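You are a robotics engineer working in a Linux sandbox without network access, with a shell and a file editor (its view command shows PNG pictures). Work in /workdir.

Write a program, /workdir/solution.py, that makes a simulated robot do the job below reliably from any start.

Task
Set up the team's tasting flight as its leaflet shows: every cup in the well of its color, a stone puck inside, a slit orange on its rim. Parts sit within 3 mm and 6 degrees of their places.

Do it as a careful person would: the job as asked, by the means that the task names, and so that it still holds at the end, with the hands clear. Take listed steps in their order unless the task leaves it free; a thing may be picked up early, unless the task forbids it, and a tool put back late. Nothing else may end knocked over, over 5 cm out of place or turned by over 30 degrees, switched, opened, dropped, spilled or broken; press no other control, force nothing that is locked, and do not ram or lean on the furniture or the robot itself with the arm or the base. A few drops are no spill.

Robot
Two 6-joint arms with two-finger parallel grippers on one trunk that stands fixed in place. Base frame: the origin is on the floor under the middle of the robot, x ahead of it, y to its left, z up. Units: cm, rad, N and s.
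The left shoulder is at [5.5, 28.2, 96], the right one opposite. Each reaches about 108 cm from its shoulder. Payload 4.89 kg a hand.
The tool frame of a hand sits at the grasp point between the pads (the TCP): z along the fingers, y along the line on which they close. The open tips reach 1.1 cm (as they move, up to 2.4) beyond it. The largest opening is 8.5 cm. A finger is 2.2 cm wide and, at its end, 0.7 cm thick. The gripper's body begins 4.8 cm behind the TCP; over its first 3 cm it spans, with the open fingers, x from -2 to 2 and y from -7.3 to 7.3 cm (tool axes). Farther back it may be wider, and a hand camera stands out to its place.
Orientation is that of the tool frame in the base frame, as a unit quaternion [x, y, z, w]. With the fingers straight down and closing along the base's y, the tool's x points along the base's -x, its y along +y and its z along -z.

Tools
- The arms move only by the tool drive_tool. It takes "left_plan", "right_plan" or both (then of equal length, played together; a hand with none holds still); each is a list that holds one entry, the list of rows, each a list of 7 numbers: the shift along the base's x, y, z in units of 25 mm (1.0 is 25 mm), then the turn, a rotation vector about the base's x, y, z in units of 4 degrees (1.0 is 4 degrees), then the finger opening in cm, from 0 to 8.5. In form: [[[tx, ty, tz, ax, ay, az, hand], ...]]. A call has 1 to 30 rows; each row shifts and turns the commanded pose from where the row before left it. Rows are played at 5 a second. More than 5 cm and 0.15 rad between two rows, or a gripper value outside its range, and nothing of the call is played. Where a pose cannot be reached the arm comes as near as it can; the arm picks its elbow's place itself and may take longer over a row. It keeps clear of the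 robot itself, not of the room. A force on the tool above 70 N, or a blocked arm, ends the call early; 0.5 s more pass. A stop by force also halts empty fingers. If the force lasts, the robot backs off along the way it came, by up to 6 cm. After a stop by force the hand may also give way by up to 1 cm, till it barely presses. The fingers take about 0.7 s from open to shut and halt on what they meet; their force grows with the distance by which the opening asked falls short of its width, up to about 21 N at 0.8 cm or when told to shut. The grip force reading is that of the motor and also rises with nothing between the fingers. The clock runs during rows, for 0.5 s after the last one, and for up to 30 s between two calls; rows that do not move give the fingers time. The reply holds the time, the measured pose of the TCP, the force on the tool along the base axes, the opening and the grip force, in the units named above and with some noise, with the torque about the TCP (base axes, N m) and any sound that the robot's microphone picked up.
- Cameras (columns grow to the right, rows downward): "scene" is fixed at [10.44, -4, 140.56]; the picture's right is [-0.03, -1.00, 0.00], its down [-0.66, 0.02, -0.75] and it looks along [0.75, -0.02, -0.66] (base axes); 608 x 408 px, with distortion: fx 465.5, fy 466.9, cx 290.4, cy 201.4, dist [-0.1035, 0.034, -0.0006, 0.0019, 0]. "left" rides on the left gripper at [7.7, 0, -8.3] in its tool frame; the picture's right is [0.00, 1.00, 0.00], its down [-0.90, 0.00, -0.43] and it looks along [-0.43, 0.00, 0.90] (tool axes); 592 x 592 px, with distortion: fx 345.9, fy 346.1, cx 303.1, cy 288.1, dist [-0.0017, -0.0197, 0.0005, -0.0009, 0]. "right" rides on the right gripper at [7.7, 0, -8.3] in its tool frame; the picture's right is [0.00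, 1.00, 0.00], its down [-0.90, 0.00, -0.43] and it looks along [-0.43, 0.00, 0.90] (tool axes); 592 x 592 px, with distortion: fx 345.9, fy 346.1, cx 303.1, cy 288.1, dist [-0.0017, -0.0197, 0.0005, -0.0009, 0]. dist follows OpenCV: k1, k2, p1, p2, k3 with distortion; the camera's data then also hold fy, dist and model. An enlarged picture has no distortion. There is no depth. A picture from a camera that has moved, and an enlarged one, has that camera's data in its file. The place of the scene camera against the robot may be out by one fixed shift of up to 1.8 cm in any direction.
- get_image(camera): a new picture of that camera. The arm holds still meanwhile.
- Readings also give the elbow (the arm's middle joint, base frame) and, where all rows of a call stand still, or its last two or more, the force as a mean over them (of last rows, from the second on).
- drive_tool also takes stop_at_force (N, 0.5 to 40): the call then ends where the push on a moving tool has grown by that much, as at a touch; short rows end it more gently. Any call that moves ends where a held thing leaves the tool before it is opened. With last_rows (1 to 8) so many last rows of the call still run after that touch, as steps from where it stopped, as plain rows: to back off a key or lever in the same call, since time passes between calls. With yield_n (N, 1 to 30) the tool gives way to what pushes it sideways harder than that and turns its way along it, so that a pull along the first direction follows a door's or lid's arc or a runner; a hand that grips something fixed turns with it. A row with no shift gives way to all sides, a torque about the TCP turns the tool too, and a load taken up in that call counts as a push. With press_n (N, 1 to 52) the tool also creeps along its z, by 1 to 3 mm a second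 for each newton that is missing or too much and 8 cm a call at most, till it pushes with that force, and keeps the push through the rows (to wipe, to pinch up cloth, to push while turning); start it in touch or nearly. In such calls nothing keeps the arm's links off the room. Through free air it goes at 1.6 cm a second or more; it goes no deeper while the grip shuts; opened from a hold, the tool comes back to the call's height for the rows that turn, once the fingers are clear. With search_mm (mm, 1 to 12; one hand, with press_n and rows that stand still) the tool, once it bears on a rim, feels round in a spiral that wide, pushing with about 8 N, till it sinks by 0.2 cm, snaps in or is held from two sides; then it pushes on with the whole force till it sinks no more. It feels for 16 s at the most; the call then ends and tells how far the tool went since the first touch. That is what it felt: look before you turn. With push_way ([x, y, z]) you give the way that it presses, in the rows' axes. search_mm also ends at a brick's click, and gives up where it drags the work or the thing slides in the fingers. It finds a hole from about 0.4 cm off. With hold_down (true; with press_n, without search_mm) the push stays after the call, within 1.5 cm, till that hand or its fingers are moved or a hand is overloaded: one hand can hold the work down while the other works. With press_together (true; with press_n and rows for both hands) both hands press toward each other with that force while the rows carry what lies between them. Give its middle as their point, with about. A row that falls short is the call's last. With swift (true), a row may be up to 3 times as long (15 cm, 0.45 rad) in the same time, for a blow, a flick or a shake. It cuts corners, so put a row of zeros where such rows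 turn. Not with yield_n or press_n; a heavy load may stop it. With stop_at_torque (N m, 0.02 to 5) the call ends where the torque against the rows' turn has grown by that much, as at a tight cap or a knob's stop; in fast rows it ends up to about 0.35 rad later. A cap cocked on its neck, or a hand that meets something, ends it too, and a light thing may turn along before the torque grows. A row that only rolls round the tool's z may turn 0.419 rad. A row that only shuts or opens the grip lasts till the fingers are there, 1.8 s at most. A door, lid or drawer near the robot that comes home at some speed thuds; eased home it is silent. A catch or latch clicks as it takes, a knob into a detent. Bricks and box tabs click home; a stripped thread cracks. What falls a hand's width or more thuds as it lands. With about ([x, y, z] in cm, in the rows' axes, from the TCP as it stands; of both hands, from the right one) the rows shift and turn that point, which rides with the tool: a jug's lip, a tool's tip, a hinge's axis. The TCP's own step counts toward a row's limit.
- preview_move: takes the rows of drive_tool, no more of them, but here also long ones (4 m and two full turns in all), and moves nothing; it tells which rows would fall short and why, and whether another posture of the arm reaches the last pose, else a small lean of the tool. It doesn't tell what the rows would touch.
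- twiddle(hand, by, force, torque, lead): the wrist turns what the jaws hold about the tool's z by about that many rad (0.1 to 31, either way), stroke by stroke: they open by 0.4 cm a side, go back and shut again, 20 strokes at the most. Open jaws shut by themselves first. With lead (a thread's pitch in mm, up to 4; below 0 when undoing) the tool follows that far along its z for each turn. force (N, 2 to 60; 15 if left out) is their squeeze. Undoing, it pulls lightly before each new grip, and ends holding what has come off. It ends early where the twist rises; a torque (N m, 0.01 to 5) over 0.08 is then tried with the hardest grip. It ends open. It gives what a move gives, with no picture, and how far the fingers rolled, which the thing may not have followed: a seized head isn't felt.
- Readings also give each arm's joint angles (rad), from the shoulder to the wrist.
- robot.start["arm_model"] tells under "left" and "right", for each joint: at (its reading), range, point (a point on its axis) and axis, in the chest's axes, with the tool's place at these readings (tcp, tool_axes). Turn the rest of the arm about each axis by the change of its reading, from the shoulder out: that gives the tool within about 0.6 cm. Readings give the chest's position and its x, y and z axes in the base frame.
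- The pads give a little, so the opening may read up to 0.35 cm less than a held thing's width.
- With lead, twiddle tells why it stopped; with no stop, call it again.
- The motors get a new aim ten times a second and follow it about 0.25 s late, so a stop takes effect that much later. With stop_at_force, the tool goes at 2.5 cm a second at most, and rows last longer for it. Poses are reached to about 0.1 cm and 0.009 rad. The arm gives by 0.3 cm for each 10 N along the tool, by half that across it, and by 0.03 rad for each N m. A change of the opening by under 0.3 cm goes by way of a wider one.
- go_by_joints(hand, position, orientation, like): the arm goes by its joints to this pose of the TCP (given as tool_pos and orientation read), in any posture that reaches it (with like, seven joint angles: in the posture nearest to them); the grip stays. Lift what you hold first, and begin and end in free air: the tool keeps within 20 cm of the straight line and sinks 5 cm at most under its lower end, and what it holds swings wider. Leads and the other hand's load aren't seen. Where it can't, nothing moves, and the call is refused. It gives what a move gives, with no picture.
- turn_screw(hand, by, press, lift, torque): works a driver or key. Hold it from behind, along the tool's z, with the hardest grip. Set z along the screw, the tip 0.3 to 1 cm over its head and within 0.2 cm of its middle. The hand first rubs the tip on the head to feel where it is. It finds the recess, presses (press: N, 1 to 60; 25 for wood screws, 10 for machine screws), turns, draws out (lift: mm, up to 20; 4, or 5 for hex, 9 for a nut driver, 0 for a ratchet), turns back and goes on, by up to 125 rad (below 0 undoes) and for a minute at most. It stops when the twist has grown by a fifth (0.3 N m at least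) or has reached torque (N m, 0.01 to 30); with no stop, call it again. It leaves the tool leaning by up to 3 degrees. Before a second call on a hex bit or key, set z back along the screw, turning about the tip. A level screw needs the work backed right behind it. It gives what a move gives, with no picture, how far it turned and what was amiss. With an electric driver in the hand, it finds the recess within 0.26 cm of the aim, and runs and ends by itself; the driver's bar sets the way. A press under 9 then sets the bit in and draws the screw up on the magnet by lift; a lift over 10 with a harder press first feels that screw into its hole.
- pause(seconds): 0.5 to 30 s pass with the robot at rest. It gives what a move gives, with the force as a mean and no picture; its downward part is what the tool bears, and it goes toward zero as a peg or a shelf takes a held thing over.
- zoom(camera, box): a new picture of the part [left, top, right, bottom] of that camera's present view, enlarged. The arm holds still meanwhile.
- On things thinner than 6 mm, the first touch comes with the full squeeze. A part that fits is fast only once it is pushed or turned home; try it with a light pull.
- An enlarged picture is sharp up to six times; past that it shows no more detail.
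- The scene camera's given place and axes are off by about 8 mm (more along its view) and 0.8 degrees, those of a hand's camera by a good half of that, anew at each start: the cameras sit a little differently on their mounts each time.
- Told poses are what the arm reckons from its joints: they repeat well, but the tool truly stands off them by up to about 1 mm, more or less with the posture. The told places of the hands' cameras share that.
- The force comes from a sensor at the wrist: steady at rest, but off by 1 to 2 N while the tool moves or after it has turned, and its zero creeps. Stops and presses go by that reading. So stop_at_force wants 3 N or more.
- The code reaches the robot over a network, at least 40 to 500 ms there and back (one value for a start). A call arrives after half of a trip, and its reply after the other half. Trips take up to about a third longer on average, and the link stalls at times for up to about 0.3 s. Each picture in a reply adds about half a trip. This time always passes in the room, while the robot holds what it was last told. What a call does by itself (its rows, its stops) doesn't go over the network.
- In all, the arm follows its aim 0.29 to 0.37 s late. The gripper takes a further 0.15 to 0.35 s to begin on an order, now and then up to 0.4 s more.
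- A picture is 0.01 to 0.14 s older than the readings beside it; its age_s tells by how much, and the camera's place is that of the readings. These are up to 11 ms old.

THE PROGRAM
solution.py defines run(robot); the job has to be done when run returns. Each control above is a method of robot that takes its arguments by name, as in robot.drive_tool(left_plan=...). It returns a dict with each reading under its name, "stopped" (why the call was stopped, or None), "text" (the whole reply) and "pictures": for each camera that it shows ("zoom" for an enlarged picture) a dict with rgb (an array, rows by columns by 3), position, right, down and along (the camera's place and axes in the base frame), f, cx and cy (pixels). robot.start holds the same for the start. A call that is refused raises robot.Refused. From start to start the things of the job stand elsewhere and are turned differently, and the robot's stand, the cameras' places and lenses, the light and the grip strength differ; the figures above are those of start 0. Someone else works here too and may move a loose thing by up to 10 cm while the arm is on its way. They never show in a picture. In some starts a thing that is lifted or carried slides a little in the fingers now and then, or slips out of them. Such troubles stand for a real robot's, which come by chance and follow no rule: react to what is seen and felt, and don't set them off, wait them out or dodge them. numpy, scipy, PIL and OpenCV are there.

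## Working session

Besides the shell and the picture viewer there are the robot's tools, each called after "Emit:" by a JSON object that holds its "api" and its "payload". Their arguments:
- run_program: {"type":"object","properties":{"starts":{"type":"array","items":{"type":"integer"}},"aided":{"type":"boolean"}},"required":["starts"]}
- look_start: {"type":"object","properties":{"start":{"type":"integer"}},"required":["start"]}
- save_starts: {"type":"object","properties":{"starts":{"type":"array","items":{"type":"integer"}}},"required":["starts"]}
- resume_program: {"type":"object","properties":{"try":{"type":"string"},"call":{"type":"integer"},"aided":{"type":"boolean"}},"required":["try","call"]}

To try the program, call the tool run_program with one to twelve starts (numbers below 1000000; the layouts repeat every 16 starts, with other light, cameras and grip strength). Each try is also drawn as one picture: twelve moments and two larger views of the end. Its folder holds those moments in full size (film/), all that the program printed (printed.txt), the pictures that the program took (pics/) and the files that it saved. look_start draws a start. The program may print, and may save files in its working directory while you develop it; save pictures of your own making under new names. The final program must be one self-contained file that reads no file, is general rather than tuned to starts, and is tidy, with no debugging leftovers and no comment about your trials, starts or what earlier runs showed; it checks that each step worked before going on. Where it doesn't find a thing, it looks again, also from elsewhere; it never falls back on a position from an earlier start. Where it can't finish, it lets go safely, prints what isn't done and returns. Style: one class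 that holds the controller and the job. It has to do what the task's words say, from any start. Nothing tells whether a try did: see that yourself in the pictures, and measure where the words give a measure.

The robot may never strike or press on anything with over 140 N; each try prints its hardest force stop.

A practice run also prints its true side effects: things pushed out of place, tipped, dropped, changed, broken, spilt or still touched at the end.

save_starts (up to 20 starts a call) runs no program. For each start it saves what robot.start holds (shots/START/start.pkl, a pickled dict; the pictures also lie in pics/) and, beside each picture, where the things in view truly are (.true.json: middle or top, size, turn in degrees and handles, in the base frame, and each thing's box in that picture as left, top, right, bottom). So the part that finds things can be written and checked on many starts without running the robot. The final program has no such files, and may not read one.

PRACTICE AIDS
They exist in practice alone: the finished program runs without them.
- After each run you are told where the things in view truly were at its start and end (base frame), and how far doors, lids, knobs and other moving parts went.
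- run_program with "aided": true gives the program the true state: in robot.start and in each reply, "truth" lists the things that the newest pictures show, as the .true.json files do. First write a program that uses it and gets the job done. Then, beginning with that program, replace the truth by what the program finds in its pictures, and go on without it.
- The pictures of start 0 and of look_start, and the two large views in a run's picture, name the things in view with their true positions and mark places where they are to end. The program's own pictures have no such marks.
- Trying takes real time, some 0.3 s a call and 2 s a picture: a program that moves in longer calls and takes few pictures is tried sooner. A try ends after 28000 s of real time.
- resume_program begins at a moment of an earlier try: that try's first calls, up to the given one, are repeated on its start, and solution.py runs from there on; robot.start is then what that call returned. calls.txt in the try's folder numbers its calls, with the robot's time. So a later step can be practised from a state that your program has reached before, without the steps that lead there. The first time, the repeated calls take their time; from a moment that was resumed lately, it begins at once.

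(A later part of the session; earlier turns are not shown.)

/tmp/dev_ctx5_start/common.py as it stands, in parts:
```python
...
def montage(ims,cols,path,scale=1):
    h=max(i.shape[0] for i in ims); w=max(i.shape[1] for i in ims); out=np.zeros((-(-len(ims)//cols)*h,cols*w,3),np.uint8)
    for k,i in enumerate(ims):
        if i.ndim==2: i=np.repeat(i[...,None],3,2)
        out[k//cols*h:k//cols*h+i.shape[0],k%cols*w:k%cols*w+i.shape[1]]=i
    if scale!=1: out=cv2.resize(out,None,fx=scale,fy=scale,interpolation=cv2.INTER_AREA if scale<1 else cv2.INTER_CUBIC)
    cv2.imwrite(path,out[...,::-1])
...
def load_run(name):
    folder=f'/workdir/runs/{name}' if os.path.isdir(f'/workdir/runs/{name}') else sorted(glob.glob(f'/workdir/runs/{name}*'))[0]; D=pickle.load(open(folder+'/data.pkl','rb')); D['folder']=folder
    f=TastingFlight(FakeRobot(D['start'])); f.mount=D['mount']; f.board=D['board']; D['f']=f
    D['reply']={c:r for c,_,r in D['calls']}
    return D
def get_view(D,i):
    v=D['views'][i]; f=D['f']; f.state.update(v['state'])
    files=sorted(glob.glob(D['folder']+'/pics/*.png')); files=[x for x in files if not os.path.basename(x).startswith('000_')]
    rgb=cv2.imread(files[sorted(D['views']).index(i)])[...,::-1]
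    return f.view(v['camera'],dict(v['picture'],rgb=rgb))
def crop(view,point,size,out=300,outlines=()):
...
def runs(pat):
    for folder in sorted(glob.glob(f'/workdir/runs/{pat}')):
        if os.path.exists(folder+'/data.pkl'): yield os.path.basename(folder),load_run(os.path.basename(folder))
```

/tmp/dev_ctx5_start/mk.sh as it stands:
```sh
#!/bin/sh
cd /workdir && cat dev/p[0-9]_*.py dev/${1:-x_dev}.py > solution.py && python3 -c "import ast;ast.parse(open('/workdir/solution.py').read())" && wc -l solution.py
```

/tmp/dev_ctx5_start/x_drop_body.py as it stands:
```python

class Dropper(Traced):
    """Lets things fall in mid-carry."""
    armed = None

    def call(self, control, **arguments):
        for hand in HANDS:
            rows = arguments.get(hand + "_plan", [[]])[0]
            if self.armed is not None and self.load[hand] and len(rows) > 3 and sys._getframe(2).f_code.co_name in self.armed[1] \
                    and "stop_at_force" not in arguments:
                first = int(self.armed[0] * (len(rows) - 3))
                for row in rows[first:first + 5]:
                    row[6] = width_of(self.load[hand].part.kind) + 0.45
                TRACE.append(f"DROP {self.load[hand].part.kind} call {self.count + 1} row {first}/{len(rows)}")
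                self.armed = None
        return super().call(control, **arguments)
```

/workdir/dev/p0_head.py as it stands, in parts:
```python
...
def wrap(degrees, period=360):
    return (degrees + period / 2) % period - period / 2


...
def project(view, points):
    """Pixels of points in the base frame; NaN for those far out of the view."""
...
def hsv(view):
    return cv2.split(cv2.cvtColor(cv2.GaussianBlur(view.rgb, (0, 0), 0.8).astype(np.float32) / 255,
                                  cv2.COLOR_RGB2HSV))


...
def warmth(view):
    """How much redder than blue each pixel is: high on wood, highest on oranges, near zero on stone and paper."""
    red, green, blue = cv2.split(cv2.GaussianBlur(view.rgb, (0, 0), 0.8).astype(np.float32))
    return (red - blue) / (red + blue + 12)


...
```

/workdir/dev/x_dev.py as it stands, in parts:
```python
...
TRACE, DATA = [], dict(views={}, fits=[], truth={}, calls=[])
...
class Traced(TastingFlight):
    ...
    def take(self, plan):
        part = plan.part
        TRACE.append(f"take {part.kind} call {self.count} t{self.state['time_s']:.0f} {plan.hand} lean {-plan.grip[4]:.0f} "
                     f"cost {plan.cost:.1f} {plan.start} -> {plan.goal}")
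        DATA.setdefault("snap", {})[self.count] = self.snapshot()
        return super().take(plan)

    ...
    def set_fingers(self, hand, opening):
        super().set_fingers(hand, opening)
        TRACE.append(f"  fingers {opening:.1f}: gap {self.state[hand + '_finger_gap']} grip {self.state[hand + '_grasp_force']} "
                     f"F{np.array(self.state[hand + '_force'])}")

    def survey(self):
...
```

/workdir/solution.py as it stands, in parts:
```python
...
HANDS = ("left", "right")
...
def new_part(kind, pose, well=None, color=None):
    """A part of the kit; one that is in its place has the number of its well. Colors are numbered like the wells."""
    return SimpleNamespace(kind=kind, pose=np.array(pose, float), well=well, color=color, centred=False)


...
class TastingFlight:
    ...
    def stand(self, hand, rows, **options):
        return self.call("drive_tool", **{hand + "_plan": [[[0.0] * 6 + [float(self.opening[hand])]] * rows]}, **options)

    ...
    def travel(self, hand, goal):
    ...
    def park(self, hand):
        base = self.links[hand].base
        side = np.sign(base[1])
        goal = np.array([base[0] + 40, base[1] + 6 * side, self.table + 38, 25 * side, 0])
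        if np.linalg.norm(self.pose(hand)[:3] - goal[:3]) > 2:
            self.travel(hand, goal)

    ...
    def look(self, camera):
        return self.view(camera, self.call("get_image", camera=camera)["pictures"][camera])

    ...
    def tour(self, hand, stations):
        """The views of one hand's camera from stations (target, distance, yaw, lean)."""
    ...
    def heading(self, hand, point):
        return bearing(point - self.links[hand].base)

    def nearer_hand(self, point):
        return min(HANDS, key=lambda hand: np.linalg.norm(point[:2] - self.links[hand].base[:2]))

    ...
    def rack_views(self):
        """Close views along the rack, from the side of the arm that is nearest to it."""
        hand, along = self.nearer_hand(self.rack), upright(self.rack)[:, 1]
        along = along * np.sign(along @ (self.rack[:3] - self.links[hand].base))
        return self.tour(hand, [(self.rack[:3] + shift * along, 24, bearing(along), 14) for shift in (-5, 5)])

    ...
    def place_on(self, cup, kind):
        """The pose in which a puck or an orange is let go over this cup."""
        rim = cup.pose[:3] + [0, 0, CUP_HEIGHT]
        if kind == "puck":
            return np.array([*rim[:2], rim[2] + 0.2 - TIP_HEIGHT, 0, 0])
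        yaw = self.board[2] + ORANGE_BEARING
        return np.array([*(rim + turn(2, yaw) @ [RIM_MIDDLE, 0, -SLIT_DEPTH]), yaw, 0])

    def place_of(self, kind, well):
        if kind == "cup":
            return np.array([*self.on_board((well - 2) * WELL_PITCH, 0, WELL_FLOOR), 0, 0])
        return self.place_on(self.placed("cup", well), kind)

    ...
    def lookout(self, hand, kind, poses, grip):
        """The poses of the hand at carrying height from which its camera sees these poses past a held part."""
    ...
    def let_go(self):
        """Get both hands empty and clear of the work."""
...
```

```bash
cd /workdir
cat > dev/b_fall.py <<'E'

def run(robot):
    f = Dropper(robot)
    rng = np.random.default_rng(int(abs(robot.start["pictures"]["scene"]["f"]) * 1000))
    DATA["cases"] = []
    try:
        f.survey()
        f.ceiling = lambda: 81.7
        racked = [p for p in f.parts if p.kind == "orange"]
        known = []
        for k in rng.permutation(len(racked))[:4]:
            part = racked[k]
            goal = f.place_on(new_part("cup", f.place_of("cup", int(rng.integers(5)))), "orange")
            plan = f.plan(part, goal)
            if plan is None: continue
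            try:
                f.take(plan)
                if rng.random() < 0.3:
                    f.set_fingers(plan.hand, 1.2)
                else:
                    f.armed = (rng.random() ** 2, ("travel",))
                    f.travel(plan.hand, f.lookout(plan.hand, "orange", goal, plan.grip))
            except Trouble as t:
                TRACE.append(f"TROUBLE {t}")
            f.armed = None
            f.stand(plan.hand, 3)
            f.let_go()
            f.parts = [p for p in f.parts if p is not part]
            views = f.rack_views()
            for hand in HANDS: f.park(hand)
            views.append(f.look("scene"))
            T = {tuple(t["centre"]): t for v in views for t in DATA["truth"].get(v.index, []) if "orange" in t["name"]}
            new = [t for t in T.values() if (t["tilt"] > 2 or abs(t["centre"][2] - 75.9) > 0.1)
                   and all(np.linalg.norm(np.array(t["centre"]) - q) > 0.3 for q in known)]
            for t in new:
                spot = np.array(t["centre"]); known.append(spot)
                if spot[2] < 70: continue
                hand = f.nearer_hand(spot)
                close = f.tour(hand, [(spot, 22, f.heading(hand, spot) + roll, 12) for roll in (-110, 0, 110)])
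                DATA["cases"].append(dict(truth=t, close=[v.index for v in close], coarse=[v.index for v in views]))
        DATA["last"] = f.count
        DATA["rack"], DATA["leaflet"] = f.rack, f.leaflet
        f.survey()
    except Exception:
        print(traceback.format_exc()[-400:]); TRACE.append(traceback.format_exc())
    open("trace.txt", "w").write("\n".join(TRACE) + "\n")
    DATA.update(mount=f.mount, board=f.board, start=robot.start)
    pickle.dump(DATA, open("data.pkl", "wb"))
E
cat > dev/mkb.sh <<'E'
#!/bin/sh
# builds solution.py = parts + tracing + Dropper + the given body
cd /workdir && python3 - "$1" <<'P'
import sys
base=open('dev/x_dev.py').read().split('def run(robot)')[0]
open('dev/x_tmp.py','w').write(base+open('dev/x_drop_body.py').read()+open(f'dev/{sys.argv[1]}.py').read())
P
dev/mk.sh x_tmp
E
chmod +x dev/mkb.sh; dev/mkb.sh b_fall; python3 - <<'E'
import sys; sys.path.insert(0,'/workdir/dev')
from common import *
out=[]
for name,D in list(runs('02[012]*'))+list(runs('01[27]*')):
    v=get_view(D,sorted(D['views'])[1]); out.append((int(v.rgb.mean()),round(float((v.rgb[...,0]>250).mean()),2),name[-8:]))
print(sorted(out))
E
```

```text
1604 solution.py
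[(72, 0.0, 'start109'), (88, 0.0, '_start66'), (88, 0.02, '_start68'), (94, 0.01, '_start70'), (98, 0.02, '2_start8'), (100, 0.05, '2_start4'), (101, 0.02, '_start14'), (101, 0.06, 'start106'), (102, 0.0, '_start56'), (102, 0.0, '_start64'), (102, 0.02, '_start74'), (103, 0.0, 'start110'), (105, 0.01, 'start111'), (105, 0.04, '_start10'), (105, 0.04, 'start108'), (105, 0.05, 'start107'), (106, 0.02, '_start57'), (106, 0.04, '_start12'), (107, 0.05, '_start63'), (108, 0.0, '_start52'), (108, 0.01, '_start58'), (108, 0.03, '_start59'), (110, 0.08, '_start18'), (111, 0.01, '2_start3'), (111, 0.02, '_start61'), (111, 0.05, 'start102'), (112, 0.06, '_start49'), (113, 0.08, 'start105'), (114, 0.01, 'start103'), (114, 0.03, '_start22'), (114, 0.05, '2_start1'), (114, 0.13, '_start28'), (115, 0.0, '_start27'), (115, 0.01, '_start21'), (116, 0.04, '_start55'), (117, 0.0, '_start54'), (121, 0.08, '_start75'), (122, 0.03, '_start53'), (124, 0.0, '_start51'), (124, 0.05, 'start100'), (124, 0.16, 'start101'), (125, 0.08, '_start47'), (125, 0.13, '_start15'), (129, 0.0, '7_start2'), (129, 0.08, '_start69'), (130, 0.11, 'start104'), (133, 0.17, '2_start7'), (133, 0.22, '_start48'), (135, 0.14, '_start79')]
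```

Emit:
{"api": "run_program", "payload": {"starts": [109,66,106,111,108,103,47,101,104,7,48,61], "aided": true}}

```text
start 109: the program ran to its end; ended at 342 s after 155 calls; force stops 0; side effects: none; picture: runs/023_start109/film.png
truly, at the start (base frame, cm): red tasting cup middle [64.6, -15.9, 76.8], turned -9.0 degrees; chilling stone puck middle [50.9, -2.7, 74.8], turned -4.0 degrees; orange half-wheel middle [78.0, -30.9, 75.9], turned 44.0 degrees; yellow tasting cup middle [69.4, 16.2, 76.8], turned 28.0 degrees; chilling stone puck middle [71.3, -20.8, 74.8], turned -120.0 degrees; orange half-wheel middle [81.0, -34.0, 75.9], turned 44.0 degrees; green tasting cup middle [93.4, -6.0, 76.8], turned 5.0 degrees; chilling stone puck middle [58.1, -7.8, 74.8], turned 9.0 degrees; orange half-wheel middle [84.1, -37.2, 75.9], turned 44.0 degrees; pink tasting cup middle [76.4, 6.9, 76.8], turned -21.0 degrees; chilling stone puck middle [44.8, 13.2, 74.8], turned -115.0 degrees; orange half-wheel middle [87.2, -40.3, 75.9], turned 44.0 degrees; blue tasting cup middle [84.9, 3.2, 76.8], turned -51.0 degrees; chilling stone puck middle [54.7, -13.1, 74.8], turned 43.0 degrees; orange half-wheel middle [90.3, -43.5, 75.9], turned 44.0 degrees; hockey stick serving board middle [77.7, -9.7, 74.9], turned -45.0 degrees
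truly, at the end (base frame, cm): red tasting cup middle [64.6, -15.9, 76.8], turned -9.0 degrees; chilling stone puck middle [50.9, -2.7, 74.8], turned -4.0 degrees; orange half-wheel middle [78.0, -30.9, 75.9], turned 44.0 degrees; yellow tasting cup middle [69.4, 16.2, 76.8], turned 28.0 degrees; chilling stone puck middle [71.3, -20.8, 74.8], turned -120.0 degrees; orange half-wheel middle [81.1, -34.0, 75.9], turned 44.0 degrees; green tasting cup middle [93.4, -6.0, 76.8], turned 5.0 degrees; chilling stone puck middle [58.1, -7.8, 74.8], turned 9.0 degrees; orange half-wheel middle [85.1, -38.0, 75.5], turned 39.0 degrees; pink tasting cup middle [76.4, 6.9, 76.8], turned -21.0 degrees; chilling stone puck middle [44.8, 13.2, 74.8], turned -115.0 degrees; orange half-wheel middle [79.0, -18.7, 76.1], turned 27.0 degrees; blue tasting cup middle [84.9, 3.2, 76.8], turned -51.0 degrees; orange half-wheel middle [89.6, -42.8, 75.5], turned 44.0 degrees; garnish rest middle [84.2, -37.2, 74.6], turned -46.0 degrees; hockey stick serving board middle [77.7, -9.7, 74.9], turned -45.0 degrees

start 66: the program ran to its end; ended at 232 s after 140 calls; force stops 0; side effects: none; picture: runs/023_start66/film.png
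truly, at the start (base frame, cm): red tasting cup middle [86.4, -8.2, 76.8], turned -26.0 degrees; chilling stone puck middle [38.6, -0.1, 74.8], turned 51.0 degrees; orange half-wheel middle [69.0, -30.1, 75.9], turned 39.0 degrees; yellow tasting cup middle [65.5, 16.2, 76.8], turned 12.0 degrees; chilling stone puck middle [40.9, 7.7, 74.8], turned 85.0 degrees; orange half-wheel middle [71.8, -33.5, 75.9], turned 39.0 degrees; green tasting cup middle [98.5, -19.4, 76.8], turned 48.0 degrees; chilling stone puck middle [64.6, -24.4, 74.8], turned 150.0 degrees; orange half-wheel middle [74.5, -36.9, 75.9], turned 39.0 degrees; pink tasting cup middle [74.1, 7.0, 76.8], turned -139.0 degrees; chilling stone puck middle [46.5, -12.5, 74.8], turned 97.0 degrees; orange half-wheel middle [77.3, -40.4, 75.9], turned 39.0 degrees; blue tasting cup middle [80.4, -0.5, 76.8], turned -43.0 degrees; chilling stone puck middle [56.2, -12.4, 74.8], turned 81.0 degrees; orange half-wheel middle [80.1, -43.8, 75.9], turned 39.0 degrees; hockey stick serving board middle [74.2, -13.2, 74.9], turned -45.0 degrees
truly, at the end (base frame, cm): red tasting cup middle [86.4, -8.2, 76.8], turned -26.0 degrees; orange half-wheel middle [69.0, -30.2, 75.9], turned 39.0 degrees; yellow tasting cup middle [65.5, 16.2, 76.8], turned 12.0 degrees; orange half-wheel middle [71.8, -33.6, 75.9], turned 40.0 degrees; green tasting cup middle [98.5, -19.4, 76.8], turned 48.0 degrees; chilling stone puck middle [64.6, -24.4, 74.8], turned 150.0 degrees; orange half-wheel middle [74.6, -37.0, 75.9], turned 39.0 degrees; pink tasting cup middle [74.1, 7.0, 76.8], turned -139.0 degrees; chilling stone puck middle [46.5, -12.5, 74.8], turned 97.0 degrees; orange half-wheel middle [77.3, -40.4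, 75.9], turned 41.0 degrees; blue tasting cup middle [80.4, -0.5, 76.8], turned -43.0 degrees; chilling stone puck middle [56.2, -12.4, 74.8], turned 81.0 degrees; orange half-wheel middle [82.7, -31.9, 77.2], turned 29.0 degrees; garnish rest middle [74.6, -37.0, 74.6], turned -51.0 degrees; hockey stick serving board middle [74.2, -13.2, 74.9], turned -45.0 degrees

start 106: the program ran to its end; ended at 302 s after 144 calls; force stops 0; side effects: none; picture: runs/023_start106/film.png
truly, at the start (base frame, cm): red tasting cup middle [93.6, -4.1, 76.8], turned -63.0 degrees; chilling stone puck middle [94.8, 25.2, 74.8], turned -66.0 degrees; orange half-wheel middle [67.1, -7.8, 75.9], turned 6.0 degrees; yellow tasting cup middle [66.0, 17.5, 76.8], turned 148.0 degrees; chilling stone puck middle [66.0, 36.3, 74.8], turned -98.0 degrees; orange half-wheel middle [67.6, -12.2, 75.9], turned 6.0 degrees; green tasting cup middle [92.8, -18.6, 76.8], turned -69.0 degrees; chilling stone puck middle [63.7, -0.6, 74.8], turned 144.0 degrees; orange half-wheel middle [68.0, -16.6, 75.9], turned 6.0 degrees; pink tasting cup middle [94.2, 11.0, 76.8], turned -85.0 degrees; chilling stone puck middle [66.7, 8.2, 74.8], turned 34.0 degrees; orange half-wheel middle [68.4, -20.9, 75.9], turned 6.0 degrees; blue tasting cup middle [70.7, 0.2, 76.8], turned 110.0 degrees; chilling stone puck middle [63.8, 24.4, 74.8], turned -4.0 degrees; orange half-wheel middle [68.9, -25.3, 75.9], turned 6.0 degrees; garnish rest middle [68.0, -16.6, 74.6], turned -84.0 degrees
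truly, at the end (base frame, cm): red tasting cup middle [93.6, -4.1, 76.8], turned -63.0 degrees; chilling stone puck middle [94.8, 25.2, 74.8], turned -66.0 degrees; orange half-wheel middle [69.3, -9.3, 76.6], turned 4.0 degrees; yellow tasting cup middle [66.0, 17.5, 76.8], turned 148.0 degrees; chilling stone puck middle [66.0, 36.3, 74.8], turned -98.0 degrees; orange half-wheel middle [67.5, -12.2, 75.9], turned 6.0 degrees; green tasting cup middle [92.8, -18.6, 76.8], turned -69.0 degrees; chilling stone puck middle [63.7, -0.6, 74.8], turned 144.0 degrees; orange half-wheel middle [67.9, -16.6, 75.9], turned 6.0 degrees; pink tasting cup middle [94.2, 11.0, 76.8], turned -85.0 degrees; chilling stone puck middle [66.7, 8.2, 74.8], turned 34.0 degrees; orange half-wheel middle [69.6, -20.8, 76.3], turned 7.0 degrees; blue tasting cup middle [70.7, 0.2, 76.8], turned 110.0 degrees; chilling stone puck middle [63.8, 24.4, 74.8], turned -4.0 degrees; orange half-wheel middle [68.9, -25.4, 75.9], turned 6.0 degrees; garnish rest middle [68.0, -16.6, 74.6], turned -84.0 degrees

start 111: the program ran to its end; ended at 305 s after 144 calls; force stops 0; side effects: none; picture: runs/023_start111/film.png
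truly, at the start (base frame, cm): red tasting cup middle [75.6, 60.9, 76.8], turned -17.0 degrees; chilling stone puck middle [55.5, 31.8, 74.8], turned 29.0 degrees; orange half-wheel middle [79.9, 33.9, 75.9], turned 81.0 degrees; yellow tasting cup middle [28.8, 31.8, 76.8], turned -30.0 degrees; chilling stone puck middle [42.5, 36.2, 74.8], turned -123.0 degrees; orange half-wheel middle [84.3, 33.2, 75.9], turned 81.0 degrees; green tasting cup middle [87.8, 61.3, 76.8], turned 9.0 degrees; chilling stone puck middle [69.4, 30.4, 74.8], turned 29.0 degrees; orange half-wheel middle [88.6, 32.5, 75.9], turned 81.0 degrees; pink tasting cup middle [51.5, 60.5, 76.8], turned 8.0 degrees; chilling stone puck middle [43.1, 30.3, 74.8], turned -58.0 degrees; orange half-wheel middle [93.0, 31.8, 75.9], turned 81.0 degrees; blue tasting cup middle [65.3, 61.8, 76.8], turned 46.0 degrees; chilling stone puck middle [63.5, 34.4, 74.8], turned 15.0 degrees; orange half-wheel middle [97.3, 31.1, 75.9], turned 81.0 degrees; tasting flight leaflet middle [63.1, 78.7, 87.3], turned -3.0 degrees
truly, at the end (base frame, cm): red tasting cup middle [75.6, 60.9, 76.8], turned -17.0 degrees; chilling stone puck middle [55.5, 31.8, 74.8], turned 29.0 degrees; orange half-wheel middle [80.0, 33.9, 75.9], turned 81.0 degrees; yellow tasting cup middle [28.8, 31.8, 76.8], turned -30.0 degrees; chilling stone puck middle [42.5, 36.2, 74.8], turned -123.0 degrees; orange half-wheel middle [84.4, 33.2, 75.9], turned 81.0 degrees; green tasting cup middle [87.8, 61.3, 76.8], turned 9.0 degrees; chilling stone puck middle [69.4, 30.4, 74.8], turned 29.0 degrees; orange half-wheel middle [88.7, 32.5, 75.9], turned 81.0 degrees; pink tasting cup middle [51.5, 60.5, 76.8], turned 8.0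 degrees; chilling stone puck middle [43.1, 30.3, 74.8], turned -58.0 degrees; blue tasting cup middle [65.3, 61.8, 76.8], turned 46.0 degrees; orange half-wheel middle [95.9, 31.0, 76.6], turned 80.0 degrees; garnish rest middle [88.7, 32.5, 74.6], turned -9.0 degrees; hockey stick serving board middle [66.8, 48.1, 74.9], turned 0.0 degrees; wire guard middle [127.5, 55.0, 79.8], turned 0.0 degrees

start 108: the program ran to its end; ended at 291 s after 151 calls; force stops 0; side effects: none; picture: runs/023_start108/film.png
truly, at the start (base frame, cm): red tasting cup middle [93.4, -0.5, 76.8], turned -74.0 degrees; chilling stone puck middle [45.4, 8.6, 74.8], turned 3.0 degrees; orange half-wheel middle [80.7, -25.5, 75.9], turned 49.0 degrees; yellow tasting cup middle [72.0, 23.5, 76.8], turned 158.0 degrees; chilling stone puck middle [55.1, -3.3, 74.8], turned 9.0 degrees; orange half-wheel middle [84.0, -28.4, 75.9], turned 49.0 degrees; green tasting cup middle [97.0, -8.4, 76.8], turned -42.0 degrees; chilling stone puck middle [62.2, -2.8, 74.8], turned 56.0 degrees; orange half-wheel middle [87.3, -31.3, 75.9], turned 49.0 degrees; pink tasting cup middle [77.1, 16.6, 76.8], turned -168.0 degrees; chilling stone puck middle [53.6, 4.0, 74.8], turned 28.0 degrees; orange half-wheel middle [90.6, -34.2, 75.9], turned 49.0 degrees; blue tasting cup middle [84.5, 5.4, 76.8], turned -51.0 degrees; chilling stone puck middle [73.6, -23.0, 74.8], turned -20.0 degrees; orange half-wheel middle [93.9, -37.1, 75.9], turned 49.0 degrees; garnish rest middle [87.3, -31.3, 74.6], turned -41.0 degrees
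truly, at the end (base frame, cm): red tasting cup middle [93.4, -0.5, 76.8], turned -74.0 degrees; orange half-wheel middle [92.6, -20.0, 77.2], turned 21.0 degrees; yellow tasting cup middle [72.0, 23.5, 76.8], turned 158.0 degrees; chilling stone puck middle [55.1, -3.3, 74.8], turned 9.0 degrees; orange half-wheel middle [84.0, -28.4, 75.9], turned 49.0 degrees; green tasting cup middle [97.0, -8.4, 76.8], turned -42.0 degrees; chilling stone puck middle [62.2, -2.8, 74.8], turned 56.0 degrees; orange half-wheel middle [87.6, -31.4, 75.9], turned 49.0 degrees; pink tasting cup middle [77.1, 16.6, 76.8], turned -168.0 degrees; chilling stone puck middle [53.6, 4.0, 74.8], turned 28.0 degrees; orange half-wheel middle [95.2, -27.1, 76.1], turned 29.0 degrees; blue tasting cup middle [84.5, 5.4, 76.8], turned -51.0 degrees; chilling stone puck middle [73.6, -23.0, 74.8], turned -20.0 degrees; orange half-wheel middle [94.0, -37.1, 75.9], turned 49.0 degrees; garnish rest middle [87.3, -31.3, 74.6], turned -41.0 degrees; hockey stick serving board middle [81.2, -6.2, 74.9], turned -45.0 degrees

start 103: the program ran to its end; ended at 402 s after 182 calls; force stops 0; side effects: none; picture: runs/023_start103/film.png
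truly, at the start (base frame, cm): red tasting cup middle [90.5, -2.5, 76.8], turned 128.0 degrees; chilling stone puck middle [52.9, 20.6, 74.8], turned 19.0 degrees; orange half-wheel middle [80.2, -31.5, 75.9], turned 44.0 degrees; yellow tasting cup middle [50.7, -0.6, 76.8], turned -22.0 degrees; chilling stone puck middle [50.1, 15.6, 74.8], turned -146.0 degrees; orange half-wheel middle [83.3, -34.6, 75.9], turned 44.0 degrees; green tasting cup middle [97.2, -5.9, 76.8], turned 48.0 degrees; chilling stone puck middle [64.9, -14.0, 74.8], turned -76.0 degrees; orange half-wheel middle [86.3, -37.8, 75.9], turned 44.0 degrees; pink tasting cup middle [76.0, 9.4, 76.8], turned -59.0 degrees; chilling stone puck middle [45.5, 5.9, 74.8], turned -6.0 degrees; orange half-wheel middle [89.4, -41.0, 75.9], turned 44.0 degrees; blue tasting cup middle [84.5, 5.0, 76.8], turned 19.0 degrees; chilling stone puck middle [69.5, -19.0, 74.8], turned -171.0 degrees; orange half-wheel middle [92.4, -44.1, 75.9], turned 44.0 degrees; hockey stick serving board middle [77.7, -9.7, 74.9], turned -45.0 degrees
truly, at the end (base frame, cm): red tasting cup middle [90.5, -2.5, 76.8], turned 128.0 degrees; orange half-wheel middle [80.2, -31.5, 75.9], turned 45.0 degrees; orange half-wheel middle [79.9, -20.2, 76.1], turned 30.0 degrees; green tasting cup middle [97.2, -5.9, 76.8], turned 48.0 degrees; chilling stone puck middle [64.9, -14.0, 74.8], turned -76.0 degrees; orange half-wheel middle [86.3, -37.8, 75.9], turned 45.0 degrees; pink tasting cup middle [76.0, 9.4, 76.8], turned -59.0 degrees; orange half-wheel middle [82.5, -20.0, 76.7], turned 31.0 degrees; blue tasting cup middle [84.5, 5.0, 76.8], turned 19.0 degrees; chilling stone puck middle [69.5, -19.0, 74.8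], turned -171.0 degrees; orange half-wheel middle [92.5, -44.1, 75.9], turned 44.0 degrees; garnish rest middle [86.3, -37.8, 74.6], turned -46.0 degrees; hockey stick serving board middle [77.7, -9.7, 74.9], turned -45.0 degrees; wire guard middle [125.5, -47.8, 79.8], turned -45.0 degrees

start 47: the program ran to its end; ended at 275 s after 145 calls; force stops 0; side effects: none; picture: runs/023_start47/film.png
truly, at the start (base frame, cm): red tasting cup middle [75.6, 60.9, 76.8], turned -17.0 degrees; chilling stone puck middle [55.5, 31.8, 74.8], turned 29.0 degrees; orange half-wheel middle [79.9, 33.9, 75.9], turned 81.0 degrees; yellow tasting cup middle [28.8, 31.8, 76.8], turned -30.0 degrees; chilling stone puck middle [42.5, 36.2, 74.8], turned -123.0 degrees; orange half-wheel middle [84.3, 33.2, 75.9], turned 81.0 degrees; green tasting cup middle [87.8, 61.3, 76.8], turned 9.0 degrees; chilling stone puck middle [69.4, 30.4, 74.8], turned 29.0 degrees; orange half-wheel middle [88.6, 32.5, 75.9], turned 81.0 degrees; pink tasting cup middle [51.5, 60.5, 76.8], turned 8.0 degrees; chilling stone puck middle [43.1, 30.3, 74.8], turned -58.0 degrees; orange half-wheel middle [93.0, 31.8, 75.9], turned 81.0 degrees; blue tasting cup middle [65.3, 61.8, 76.8], turned 46.0 degrees; chilling stone puck middle [63.5, 34.4, 74.8], turned 15.0 degrees; orange half-wheel middle [97.3, 31.1, 75.9], turned 81.0 degrees; hockey stick serving board middle [66.8, 48.1, 74.9], turned 0.0 degrees
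truly, at the end (base frame, cm): red tasting cup middle [75.6, 60.9, 76.8], turned -17.0 degrees; chilling stone puck middle [55.5, 31.8, 74.8], turned 29.0 degrees; orange half-wheel middle [80.0, 33.8, 75.9], turned 81.0 degrees; yellow tasting cup middle [28.8, 31.8, 76.8], turned -30.0 degrees; chilling stone puck middle [42.5, 36.2, 74.8], turned -123.0 degrees; orange half-wheel middle [84.3, 33.2, 75.9], turned 81.0 degrees; green tasting cup middle [87.8, 61.3, 76.8], turned 9.0 degrees; chilling stone puck middle [69.4, 30.4, 74.8], turned 29.0 degrees; chilling stone puck middle [43.1, 30.3, 74.8], turned -58.0 degrees; orange half-wheel middle [93.0, 31.7, 75.9], turned 81.0 degrees; blue tasting cup middle [65.3, 61.8, 76.8], turned 46.0 degrees; chilling stone puck middle [63.5, 34.4, 74.8], turned 15.0 degrees; orange half-wheel middle [95.8, 31.0, 76.6], turned 81.0 degrees; garnish rest middle [88.7, 32.5, 74.6], turned -9.0 degrees; hockey stick serving board middle [66.8, 48.1, 74.9], turned 0.0 degrees; wire guard middle [127.5, 55.0, 79.8], turned 0.0 degrees

start 101: the program ran to its end; ended at 345 s after 182 calls; force stops 0; side effects: none; picture: runs/023_start101/film.png
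truly, at the start (base frame, cm): red tasting cup middle [80.6, 2.0, 76.8], turned -26.0 degrees; chilling stone puck middle [45.5, 5.6, 74.8], turned -66.0 degrees; orange half-wheel middle [77.6, -30.7, 75.9], turned 50.0 degrees; yellow tasting cup middle [48.5, 0.0, 76.8], turned -46.0 degrees; chilling stone puck middle [49.3, -9.4, 74.8], turned -131.0 degrees; orange half-wheel middle [81.0, -33.5, 75.9], turned 50.0 degrees; green tasting cup middle [91.7, -6.4, 76.8], turned -130.0 degrees; chilling stone puck middle [60.1, -22.4, 74.8], turned 57.0 degrees; orange half-wheel middle [84.4, -36.4, 75.9], turned 50.0 degrees; pink tasting cup middle [66.3, 21.5, 76.8], turned 128.0 degrees; chilling stone puck middle [72.6, -21.6, 74.8], turned 101.0 degrees; orange half-wheel middle [87.7, -39.2, 75.9], turned 50.0 degrees; blue tasting cup middle [58.6, -11.7, 76.8], turned -165.0 degrees; chilling stone puck middle [68.5, -17.2, 74.8], turned -84.0 degrees; orange half-wheel middle [91.1, -42.0, 75.9], turned 50.0 degrees; hockey stick serving board middle [77.7, -9.7, 74.9], turned -45.0 degrees
truly, at the end (base frame, cm): red tasting cup middle [80.6, 2.0, 76.8], turned -26.0 degrees; orange half-wheel middle [77.5, -18.8, 77.2], turned 32.0 degrees; chilling stone puck middle [49.3, -9.4, 74.8], turned -131.0 degrees; orange half-wheel middle [79.4, -20.7, 77.2], turned 33.0 degrees; green tasting cup middle [91.7, -6.4, 76.8], turned -130.0 degrees; chilling stone puck middle [60.1, -22.4, 74.8], turned 57.0 degrees; orange half-wheel middle [84.6, -36.5, 75.9], turned 51.0 degrees; chilling stone puck middle [72.6, -21.6, 74.8], turned 101.0 degrees; orange half-wheel middle [87.7, -39.2, 75.9], turned 51.0 degrees; blue tasting cup middle [58.6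, -11.7, 76.8], turned -165.0 degrees; chilling stone puck middle [68.5, -17.2, 74.8], turned -84.0 degrees; orange half-wheel middle [91.1, -42.0, 75.9], turned 51.0 degrees; garnish rest middle [84.3, -36.4, 74.6], turned -39.0 degrees; hockey stick serving board middle [77.7, -9.7, 74.9], turned -45.0 degrees; wire guard middle [125.5, -47.8, 79.8], turned -45.0 degrees

start 104: the program ran to its end; ended at 318 s after 160 calls; force stops 0; side effects: none; picture: runs/023_start104/film.png
truly, at the start (base frame, cm): red tasting cup middle [88.6, -6.0, 76.8], turned -17.0 degrees; chilling stone puck middle [45.9, -6.3, 74.8], turned -24.0 degrees; orange half-wheel middle [77.6, -29.7, 75.9], turned 44.0 degrees; yellow tasting cup middle [67.4, -17.9, 76.8], turned -24.0 degrees; chilling stone puck middle [74.4, 27.5, 74.8], turned -174.0 degrees; orange half-wheel middle [80.7, -32.8, 75.9], turned 44.0 degrees; green tasting cup middle [104.0, -18.4, 76.8], turned 136.0 degrees; chilling stone puck middle [45.2, 7.3, 74.8], turned -116.0 degrees; orange half-wheel middle [83.8, -36.0, 75.9], turned 44.0 degrees; pink tasting cup middle [75.6, 7.7, 76.8], turned -44.0 degrees; chilling stone puck middle [56.5, -11.9, 74.8], turned 115.0 degrees; orange half-wheel middle [86.8, -39.2, 75.9], turned 44.0 degrees; blue tasting cup middle [84.5, 1.5, 76.8], turned -53.0 degrees; chilling stone puck middle [62.8, -23.4, 74.8], turned 123.0 degrees; orange half-wheel middle [89.9, -42.3, 75.9], turned 44.0 degrees; garnish rest middle [83.8, -36.0, 74.6], turned -46.0 degrees
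truly, at the end (base frame, cm): red tasting cup middle [88.6, -6.0, 76.8], turned -17.0 degrees; chilling stone puck middle [45.9, -6.3, 74.8], turned -24.0 degrees; orange half-wheel middle [77.6, -29.8, 75.9], turned 44.0 degrees; yellow tasting cup middle [67.4, -17.9, 76.8], turned -24.0 degrees; chilling stone puck middle [74.4, 27.5, 74.8], turned -174.0 degrees; orange half-wheel middle [80.2, -28.7, 76.6], turned 39.0 degrees; green tasting cup middle [104.0, -18.4, 76.8], turned 136.0 degrees; chilling stone puck middle [45.2, 7.3, 74.8], turned -116.0 degrees; orange half-wheel middle [72.4, 0.5, 74.3], turned -1.0 degrees; pink tasting cup middle [75.6, 7.7, 76.8], turned -44.0 degrees; chilling stone puck middle [56.5, -11.9, 74.8], turned 115.0 degrees; orange half-wheel middle [86.8, -39.2, 75.9], turned 44.0 degrees; blue tasting cup middle [84.5, 1.5, 76.8], turned -53.0 degrees; chilling stone puck middle [62.8, -23.4, 74.8], turned 123.0 degrees; orange half-wheel middle [93.0, -28.7, 77.2], turned 21.0 degrees; garnish rest middle [83.8, -36.0, 74.6], turned -46.0 degrees

start 7: the program ran to its end; ended at 364 s after 156 calls; force stops 0; side effects: none; picture: runs/023_start7/film.png
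truly, at the start (base frame, cm): red tasting cup middle [90.5, -2.5, 76.8], turned 128.0 degrees; chilling stone puck middle [52.9, 20.6, 74.8], turned 19.0 degrees; orange half-wheel middle [80.2, -31.5, 75.9], turned 44.0 degrees; yellow tasting cup middle [50.7, -0.6, 76.8], turned -22.0 degrees; chilling stone puck middle [50.1, 15.6, 74.8], turned -146.0 degrees; orange half-wheel middle [83.3, -34.6, 75.9], turned 44.0 degrees; green tasting cup middle [97.2, -5.9, 76.8], turned 48.0 degrees; chilling stone puck middle [64.9, -14.0, 74.8], turned -76.0 degrees; orange half-wheel middle [86.3, -37.8, 75.9], turned 44.0 degrees; pink tasting cup middle [76.0, 9.4, 76.8], turned -59.0 degrees; chilling stone puck middle [45.5, 5.9, 74.8], turned -6.0 degrees; orange half-wheel middle [89.4, -41.0, 75.9], turned 44.0 degrees; blue tasting cup middle [84.5, 5.0, 76.8], turned 19.0 degrees; chilling stone puck middle [69.5, -19.0, 74.8], turned -171.0 degrees; orange half-wheel middle [92.4, -44.1, 75.9], turned 44.0 degrees; hockey stick serving board middle [77.7, -9.7, 74.9], turned -45.0 degrees
truly, at the end (base frame, cm): red tasting cup middle [90.5, -2.5, 76.8], turned 128.0 degrees; chilling stone puck middle [52.9, 20.6, 74.8], turned 19.0 degrees; orange half-wheel middle [80.2, -31.5, 75.9], turned 44.0 degrees; yellow tasting cup middle [50.7, -0.6, 76.8], turned -22.0 degrees; chilling stone puck middle [50.1, 15.6, 74.8], turned -146.0 degrees; orange half-wheel middle [82.4, -16.8, 77.0], turned 22.0 degrees; green tasting cup middle [97.2, -5.9, 76.8], turned 48.0 degrees; chilling stone puck middle [64.9, -14.0, 74.8], turned -76.0 degrees; orange half-wheel middle [86.0, -34.1, 76.6], turned 40.0 degrees; pink tasting cup middle [76.0, 9.4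, 76.8], turned -59.0 degrees; chilling stone puck middle [45.5, 5.9, 74.8], turned -6.0 degrees; orange half-wheel middle [89.4, -41.0, 75.9], turned 45.0 degrees; blue tasting cup middle [84.5, 5.0, 76.8], turned 19.0 degrees; chilling stone puck middle [69.5, -19.0, 74.8], turned -171.0 degrees; orange half-wheel middle [90.9, -30.6, 77.2], turned 111.0 degrees; garnish rest middle [86.4, -37.8, 74.6], turned -46.0 degrees

start 48: the program ran to its end; ended at 360 s after 165 calls; force stops 0; side effects: none; picture: runs/023_start48/film.png
truly, at the start (base frame, cm): red tasting cup middle [88.8, -3.8, 76.8], turned -42.0 degrees; chilling stone puck middle [50.0, -3.5, 74.8], turned 171.0 degrees; orange half-wheel middle [75.4, -32.5, 75.9], turned 46.0 degrees; yellow tasting cup middle [77.2, 21.4, 76.8], turned 43.0 degrees; chilling stone puck middle [53.2, -11.0, 74.8], turned 16.0 degrees; orange half-wheel middle [78.5, -35.6, 75.9], turned 46.0 degrees; green tasting cup middle [96.3, -9.1, 76.8], turned -104.0 degrees; chilling stone puck middle [71.4, -27.7, 74.8], turned 117.0 degrees; orange half-wheel middle [81.7, -38.7, 75.9], turned 46.0 degrees; pink tasting cup middle [77.1, 9.5, 76.8], turned 103.0 degrees; chilling stone puck middle [61.6, -18.7, 74.8], turned -47.0 degrees; orange half-wheel middle [84.8, -41.8, 75.9], turned 46.0 degrees; blue tasting cup middle [81.9, 1.4, 76.8], turned -39.0 degrees; chilling stone puck middle [68.8, -16.4, 74.8], turned -161.0 degrees; orange half-wheel middle [88.0, -44.8, 75.9], turned 46.0 degrees; garnish rest middle [81.7, -38.7, 74.6], turned -44.0 degrees
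truly, at the end (base frame, cm): red tasting cup middle [88.8, -3.8, 76.8], turned -42.0 degrees; orange half-wheel middle [74.6, -31.7, 75.5], turned 46.0 degrees; yellow tasting cup middle [77.2, 21.4, 76.8], turned 43.0 degrees; orange half-wheel middle [78.4, -32.2, 75.5], turned 42.0 degrees; green tasting cup middle [96.3, -9.1, 76.8], turned -104.0 degrees; chilling stone puck middle [71.4, -27.7, 74.8], turned 117.0 degrees; orange half-wheel middle [81.7, -38.7, 75.9], turned 46.0 degrees; pink tasting cup middle [77.1, 9.5, 76.8], turned 103.0 degrees; chilling stone puck middle [61.6, -18.7, 74.8], turned -47.0 degrees; orange half-wheel middle [86.3, -34.6, 76.0], turned 37.0 degrees; blue tasting cup middle [81.9, 1.4, 76.8], turned -39.0 degrees; chilling stone puck middle [68.8, -16.4, 74.8], turned -161.0 degrees; orange half-wheel middle [88.2, -43.6, 76.6], turned 43.0 degrees; garnish rest middle [81.7, -38.7, 74.6], turned -44.0 degrees; hockey stick serving board middle [77.7, -9.7, 74.9], turned -45.0 degrees; wire guard middle [125.5, -47.8, 79.8], turned -45.0 degrees

start 61: the program ran to its end; ended at 282 s after 153 calls; force stops 0; side effects: none; picture: runs/023_start61/film.png
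truly, at the start (base frame, cm): red tasting cup middle [64.6, -15.9, 76.8], turned -9.0 degrees; chilling stone puck middle [50.9, -2.7, 74.8], turned -4.0 degrees; orange half-wheel middle [78.0, -30.9, 75.9], turned 44.0 degrees; yellow tasting cup middle [69.4, 16.2, 76.8], turned 28.0 degrees; chilling stone puck middle [71.3, -20.8, 74.8], turned -120.0 degrees; orange half-wheel middle [81.0, -34.0, 75.9], turned 44.0 degrees; green tasting cup middle [93.4, -6.0, 76.8], turned 5.0 degrees; chilling stone puck middle [58.1, -7.8, 74.8], turned 9.0 degrees; orange half-wheel middle [84.1, -37.2, 75.9], turned 44.0 degrees; pink tasting cup middle [76.4, 6.9, 76.8], turned -21.0 degrees; chilling stone puck middle [44.8, 13.2, 74.8], turned -115.0 degrees; orange half-wheel middle [87.2, -40.3, 75.9], turned 44.0 degrees; blue tasting cup middle [84.9, 3.2, 76.8], turned -51.0 degrees; chilling stone puck middle [54.7, -13.1, 74.8], turned 43.0 degrees; orange half-wheel middle [90.3, -43.5, 75.9], turned 44.0 degrees; tasting flight leaflet middle [104.6, 10.5, 87.3], turned -57.0 degrees
truly, at the end (base frame, cm): red tasting cup middle [64.6, -15.9, 76.8], turned -9.0 degrees; orange half-wheel middle [78.1, -31.0, 75.9], turned 44.0 degrees; yellow tasting cup middle [69.4, 16.2, 76.8], turned 28.0 degrees; chilling stone puck middle [71.3, -20.8, 74.8], turned -120.0 degrees; orange half-wheel middle [79.7, -16.6, 75.7], turned 12.0 degrees; green tasting cup middle [93.4, -6.0, 76.8], turned 5.0 degrees; chilling stone puck middle [58.1, -7.8, 74.8], turned 9.0 degrees; orange half-wheel middle [84.3, -37.2, 75.9], turned 44.0 degrees; pink tasting cup middle [76.4, 6.9, 76.8], turned -21.0 degrees; chilling stone puck middle [44.8, 13.2, 74.8],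 turned -115.0 degrees; orange half-wheel middle [82.6, -22.8, 77.2], turned 28.0 degrees; blue tasting cup middle [84.9, 3.2, 76.8], turned -51.0 degrees; orange half-wheel middle [90.4, -43.6, 75.9], turned 44.0 degrees; garnish rest middle [84.2, -37.3, 74.6], turned -46.0 degrees; hockey stick serving board middle [77.7, -9.7, 74.9], turned -45.0 degrees; wire guard middle [125.5, -47.8, 79.8], turned -45.0 degrees
```

```bash
cd /workdir
cat > dev/t51.py <<'E'
from common import *
ims=[]
for name,D in runs('023*'):
    for k,c in enumerate(D['cases']):
        t=c['truth']; print(len(ims),name[-8:],t['centre'],t['yaw'],t['tilt'],t['size'],len(c['close']))
        v=get_view(D,c['close'][len(c['close'])//2]); im=crop(v,np.array(t['centre']),11,200); cv2.putText(im,str(len(ims)),(3,14),0,.5,(0,0,255),2); ims.append(im)
montage(ims,7,'/workdir/pics/m51.png')
E
python3 dev/t51.py
```

```text
0 start101 [79.4, -20.7, 77.2] 33.0 0 [5.4, 0.7, 2.7] 3
1 start101 [84.6, -36.5, 75.9] 50.0 17 [5.4, 0.7, 2.7] 3
2 start101 [77.5, -18.8, 77.2] 32.0 0 [5.4, 0.7, 2.7] 3
3 start103 [80.7, -21.7, 77.2] 30.0 0 [5.4, 0.7, 2.7] 3
4 start103 [79.9, -20.2, 76.1] 30.0 90 [5.4, 0.7, 2.7] 3
5 start103 [82.5, -20.0, 76.7] 31.0 90 [5.4, 0.7, 2.7] 3
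6 start104 [72.4, 0.5, 74.3] -1.0 90 [5.4, 0.7, 2.7] 3
7 start104 [80.2, -28.7, 76.6] 39.0 0 [5.4, 0.7, 2.7] 3
8 start104 [93.0, -28.7, 77.2] 21.0 0 [5.4, 0.7, 2.7] 3
9 start106 [69.6, -20.8, 76.3] 7.0 9 [5.4, 0.7, 2.7] 3
10 start106 [69.3, -9.3, 76.6] 4.0 0 [5.4, 0.7, 2.7] 3
11 start108 [92.6, -20.0, 77.2] 21.0 0 [5.4, 0.7, 2.7] 3
12 start108 [87.6, -31.4, 75.9] 49.0 13 [5.4, 0.7, 2.7] 3
13 start108 [95.2, -27.1, 76.1] 29.0 90 [5.4, 0.7, 2.7] 3
14 start109 [85.1, -38.0, 75.5] 39.0 90 [5.4, 0.7, 2.7] 3
15 start109 [79.0, -18.7, 76.1] 27.0 90 [5.4, 0.7, 2.7] 3
16 start109 [89.6, -42.8, 75.5] 44.0 90 [5.4, 0.7, 2.7] 3
17 start111 [95.9, 31.0, 76.6] 80.0 0 [5.4, 0.7, 2.7] 3
18 start111 [72.1, 43.6, 76.9] 69.0 15 [5.4, 0.7, 2.7] 3
19 _start47 [79.1, 39.0, 76.9] 67.0 9 [5.4, 0.7, 2.7] 3
20 _start47 [95.8, 31.0, 76.6] 81.0 0 [5.4, 0.7, 2.7] 3
21 _start48 [86.3, -34.7, 76.0] 37.0 14 [5.4, 0.7, 2.7] 3
22 _start48 [74.6, -31.8, 75.5] 46.0 90 [5.4, 0.7, 2.7] 3
23 _start48 [78.4, -32.2, 75.5] 42.0 90 [5.4, 0.7, 2.7] 3
24 _start48 [88.2, -43.6, 76.6] 43.0 0 [5.4, 0.7, 2.7] 3
25 _start61 [79.7, -16.6, 75.7] 12.0 96 [5.4, 0.7, 2.7] 3
26 _start61 [82.6, -22.8, 77.2] 28.0 0 [5.4, 0.7, 2.7] 3
27 _start66 [82.7, -31.9, 77.2] 29.0 0 [5.4, 0.7, 2.7] 3
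28 3_start7 [82.4, -16.8, 77.0] 22.0 17 [5.4, 0.7, 2.7] 3
29 3_start7 [85.9, -34.1, 76.6] 40.0 0 [5.4, 0.7, 2.7] 3
30 3_start7 [90.9, -30.6, 77.2] 111.0 0 [5.4, 0.7, 2.7] 3
```

View /workdir/pics/m51.png

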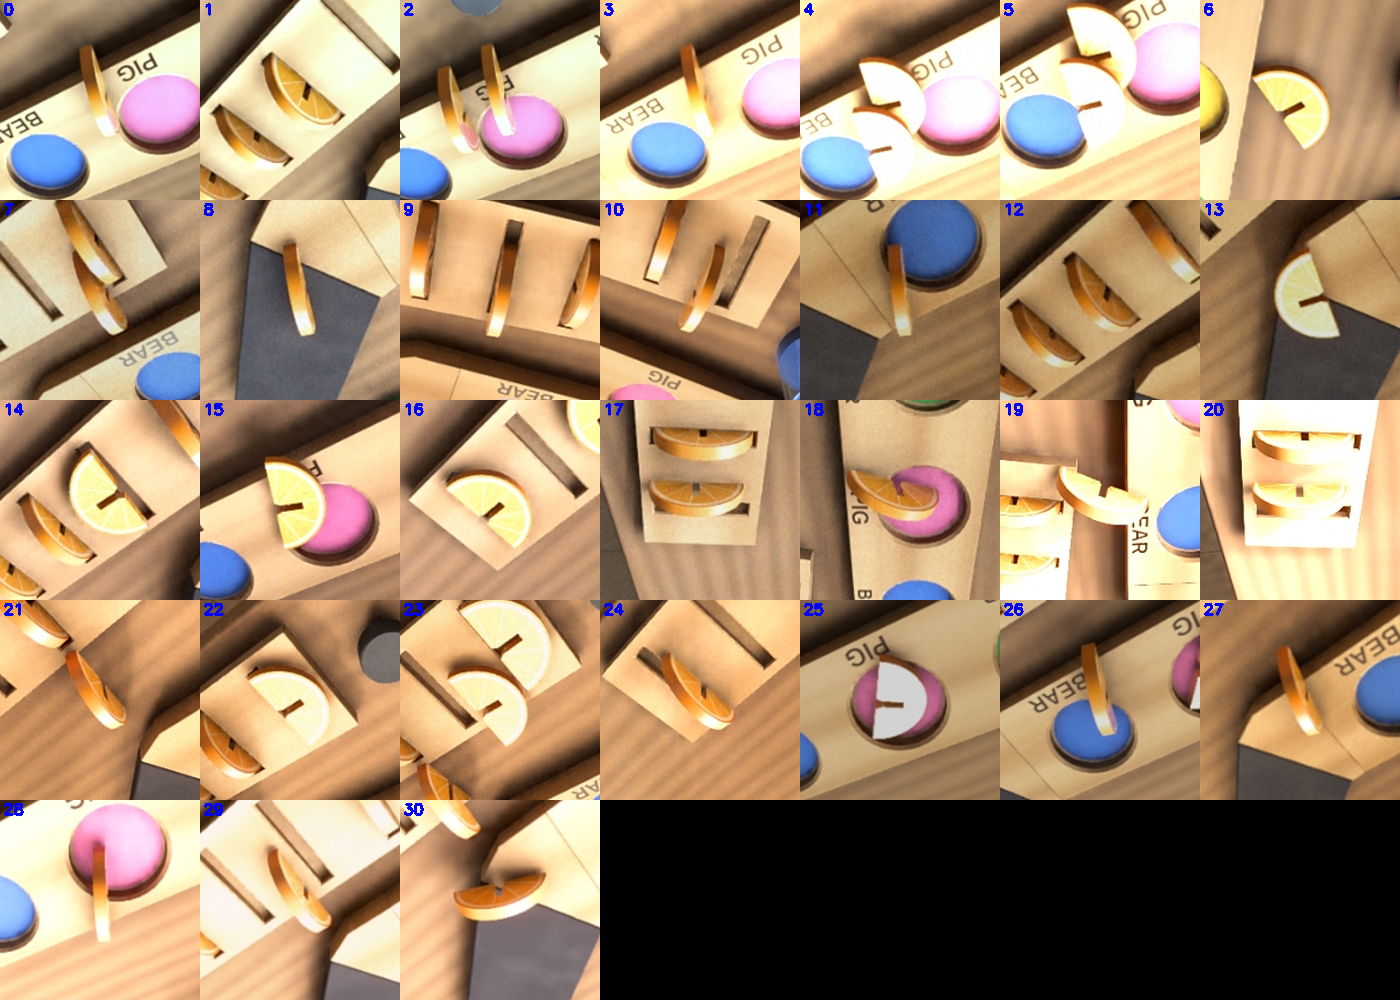

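```bash
cd /workdir; cat > dev/t52.py <<'E'
from common import *
def rind(view):
    hue,sat,val=hsv(view)
    return warmth(view)*np.exp(-(np.maximum(np.abs(wrap(hue-28))-10,0)/5)**2)
ims=[]
for name in sys.argv[1:]:
    D=load_run(name); f=D['f']; ids=[c for c in sorted(D['views']) if c>D['last']]
    V=[get_view(D,c) for c in ids]; print(name,[(c,D['views'][c]['camera']) for c in ids])
    c=D['cases'][-1]
    for v in [get_view(D,i) for i in c['close']]+V[:5]:
        p=np.array(c['truth']['centre'])
        if not np.isfinite(project(v,p)).all(): ims+=[np.zeros((170,170,3),np.uint8)]*1; continue
        w=SimpleNamespace(**vars(v)); r=rind(v); w.rgb=cv2.applyColorMap(np.uint8(np.clip(r,0,1)*255),cv2.COLORMAP_TURBO)[...,::-1].copy()
        ims.append(crop(w,p,22,170))
montage(ims,8,'/workdir/pics/m52.png')
E
python3 dev/t52.py 023_start103 023_start109 023_start48 023_start47 023_start108 023_start61 | cut -c1-200
```

```text
023_start103 [(143, 'scene'), (145, 'left'), (147, 'left'), (150, 'right'), (152, 'right'), (155, 'left'), (158, 'right'), (160, 'right'), (163, 'left'), (165, 'left'), (167, 'left'), (169, 'left'), (
023_start109 [(116, 'scene'), (118, 'left'), (120, 'left'), (123, 'right'), (125, 'right'), (128, 'left'), (131, 'right'), (133, 'right'), (136, 'left'), (138, 'left'), (140, 'left'), (142, 'left'), (
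023_start48 [(126, 'scene'), (128, 'left'), (130, 'left'), (133, 'right'), (135, 'right'), (138, 'left'), (141, 'right'), (143, 'right'), (146, 'left'), (148, 'left'), (150, 'left'), (152, 'left'), (1
023_start47 [(111, 'scene'), (113, 'left'), (115, 'left'), (118, 'right'), (120, 'right'), (123, 'left'), (125, 'left'), (127, 'left'), (129, 'left'), (131, 'left'), (133, 'left'), (136, 'right'), (13
023_start108 [(116, 'scene'), (118, 'left'), (120, 'left'), (123, 'right'), (125, 'right'), (127, 'right'), (129, 'right'), (132, 'left'), (134, 'left'), (136, 'left'), (138, 'left'), (141, 'right'), 
023_start61 [(114, 'scene'), (116, 'left'), (118, 'left'), (121, 'right'), (123, 'right'), (126, 'left'), (129, 'right'), (131, 'right'), (134, 'left'), (136, 'left'), (138, 'left'), (140, 'left'), (1
```

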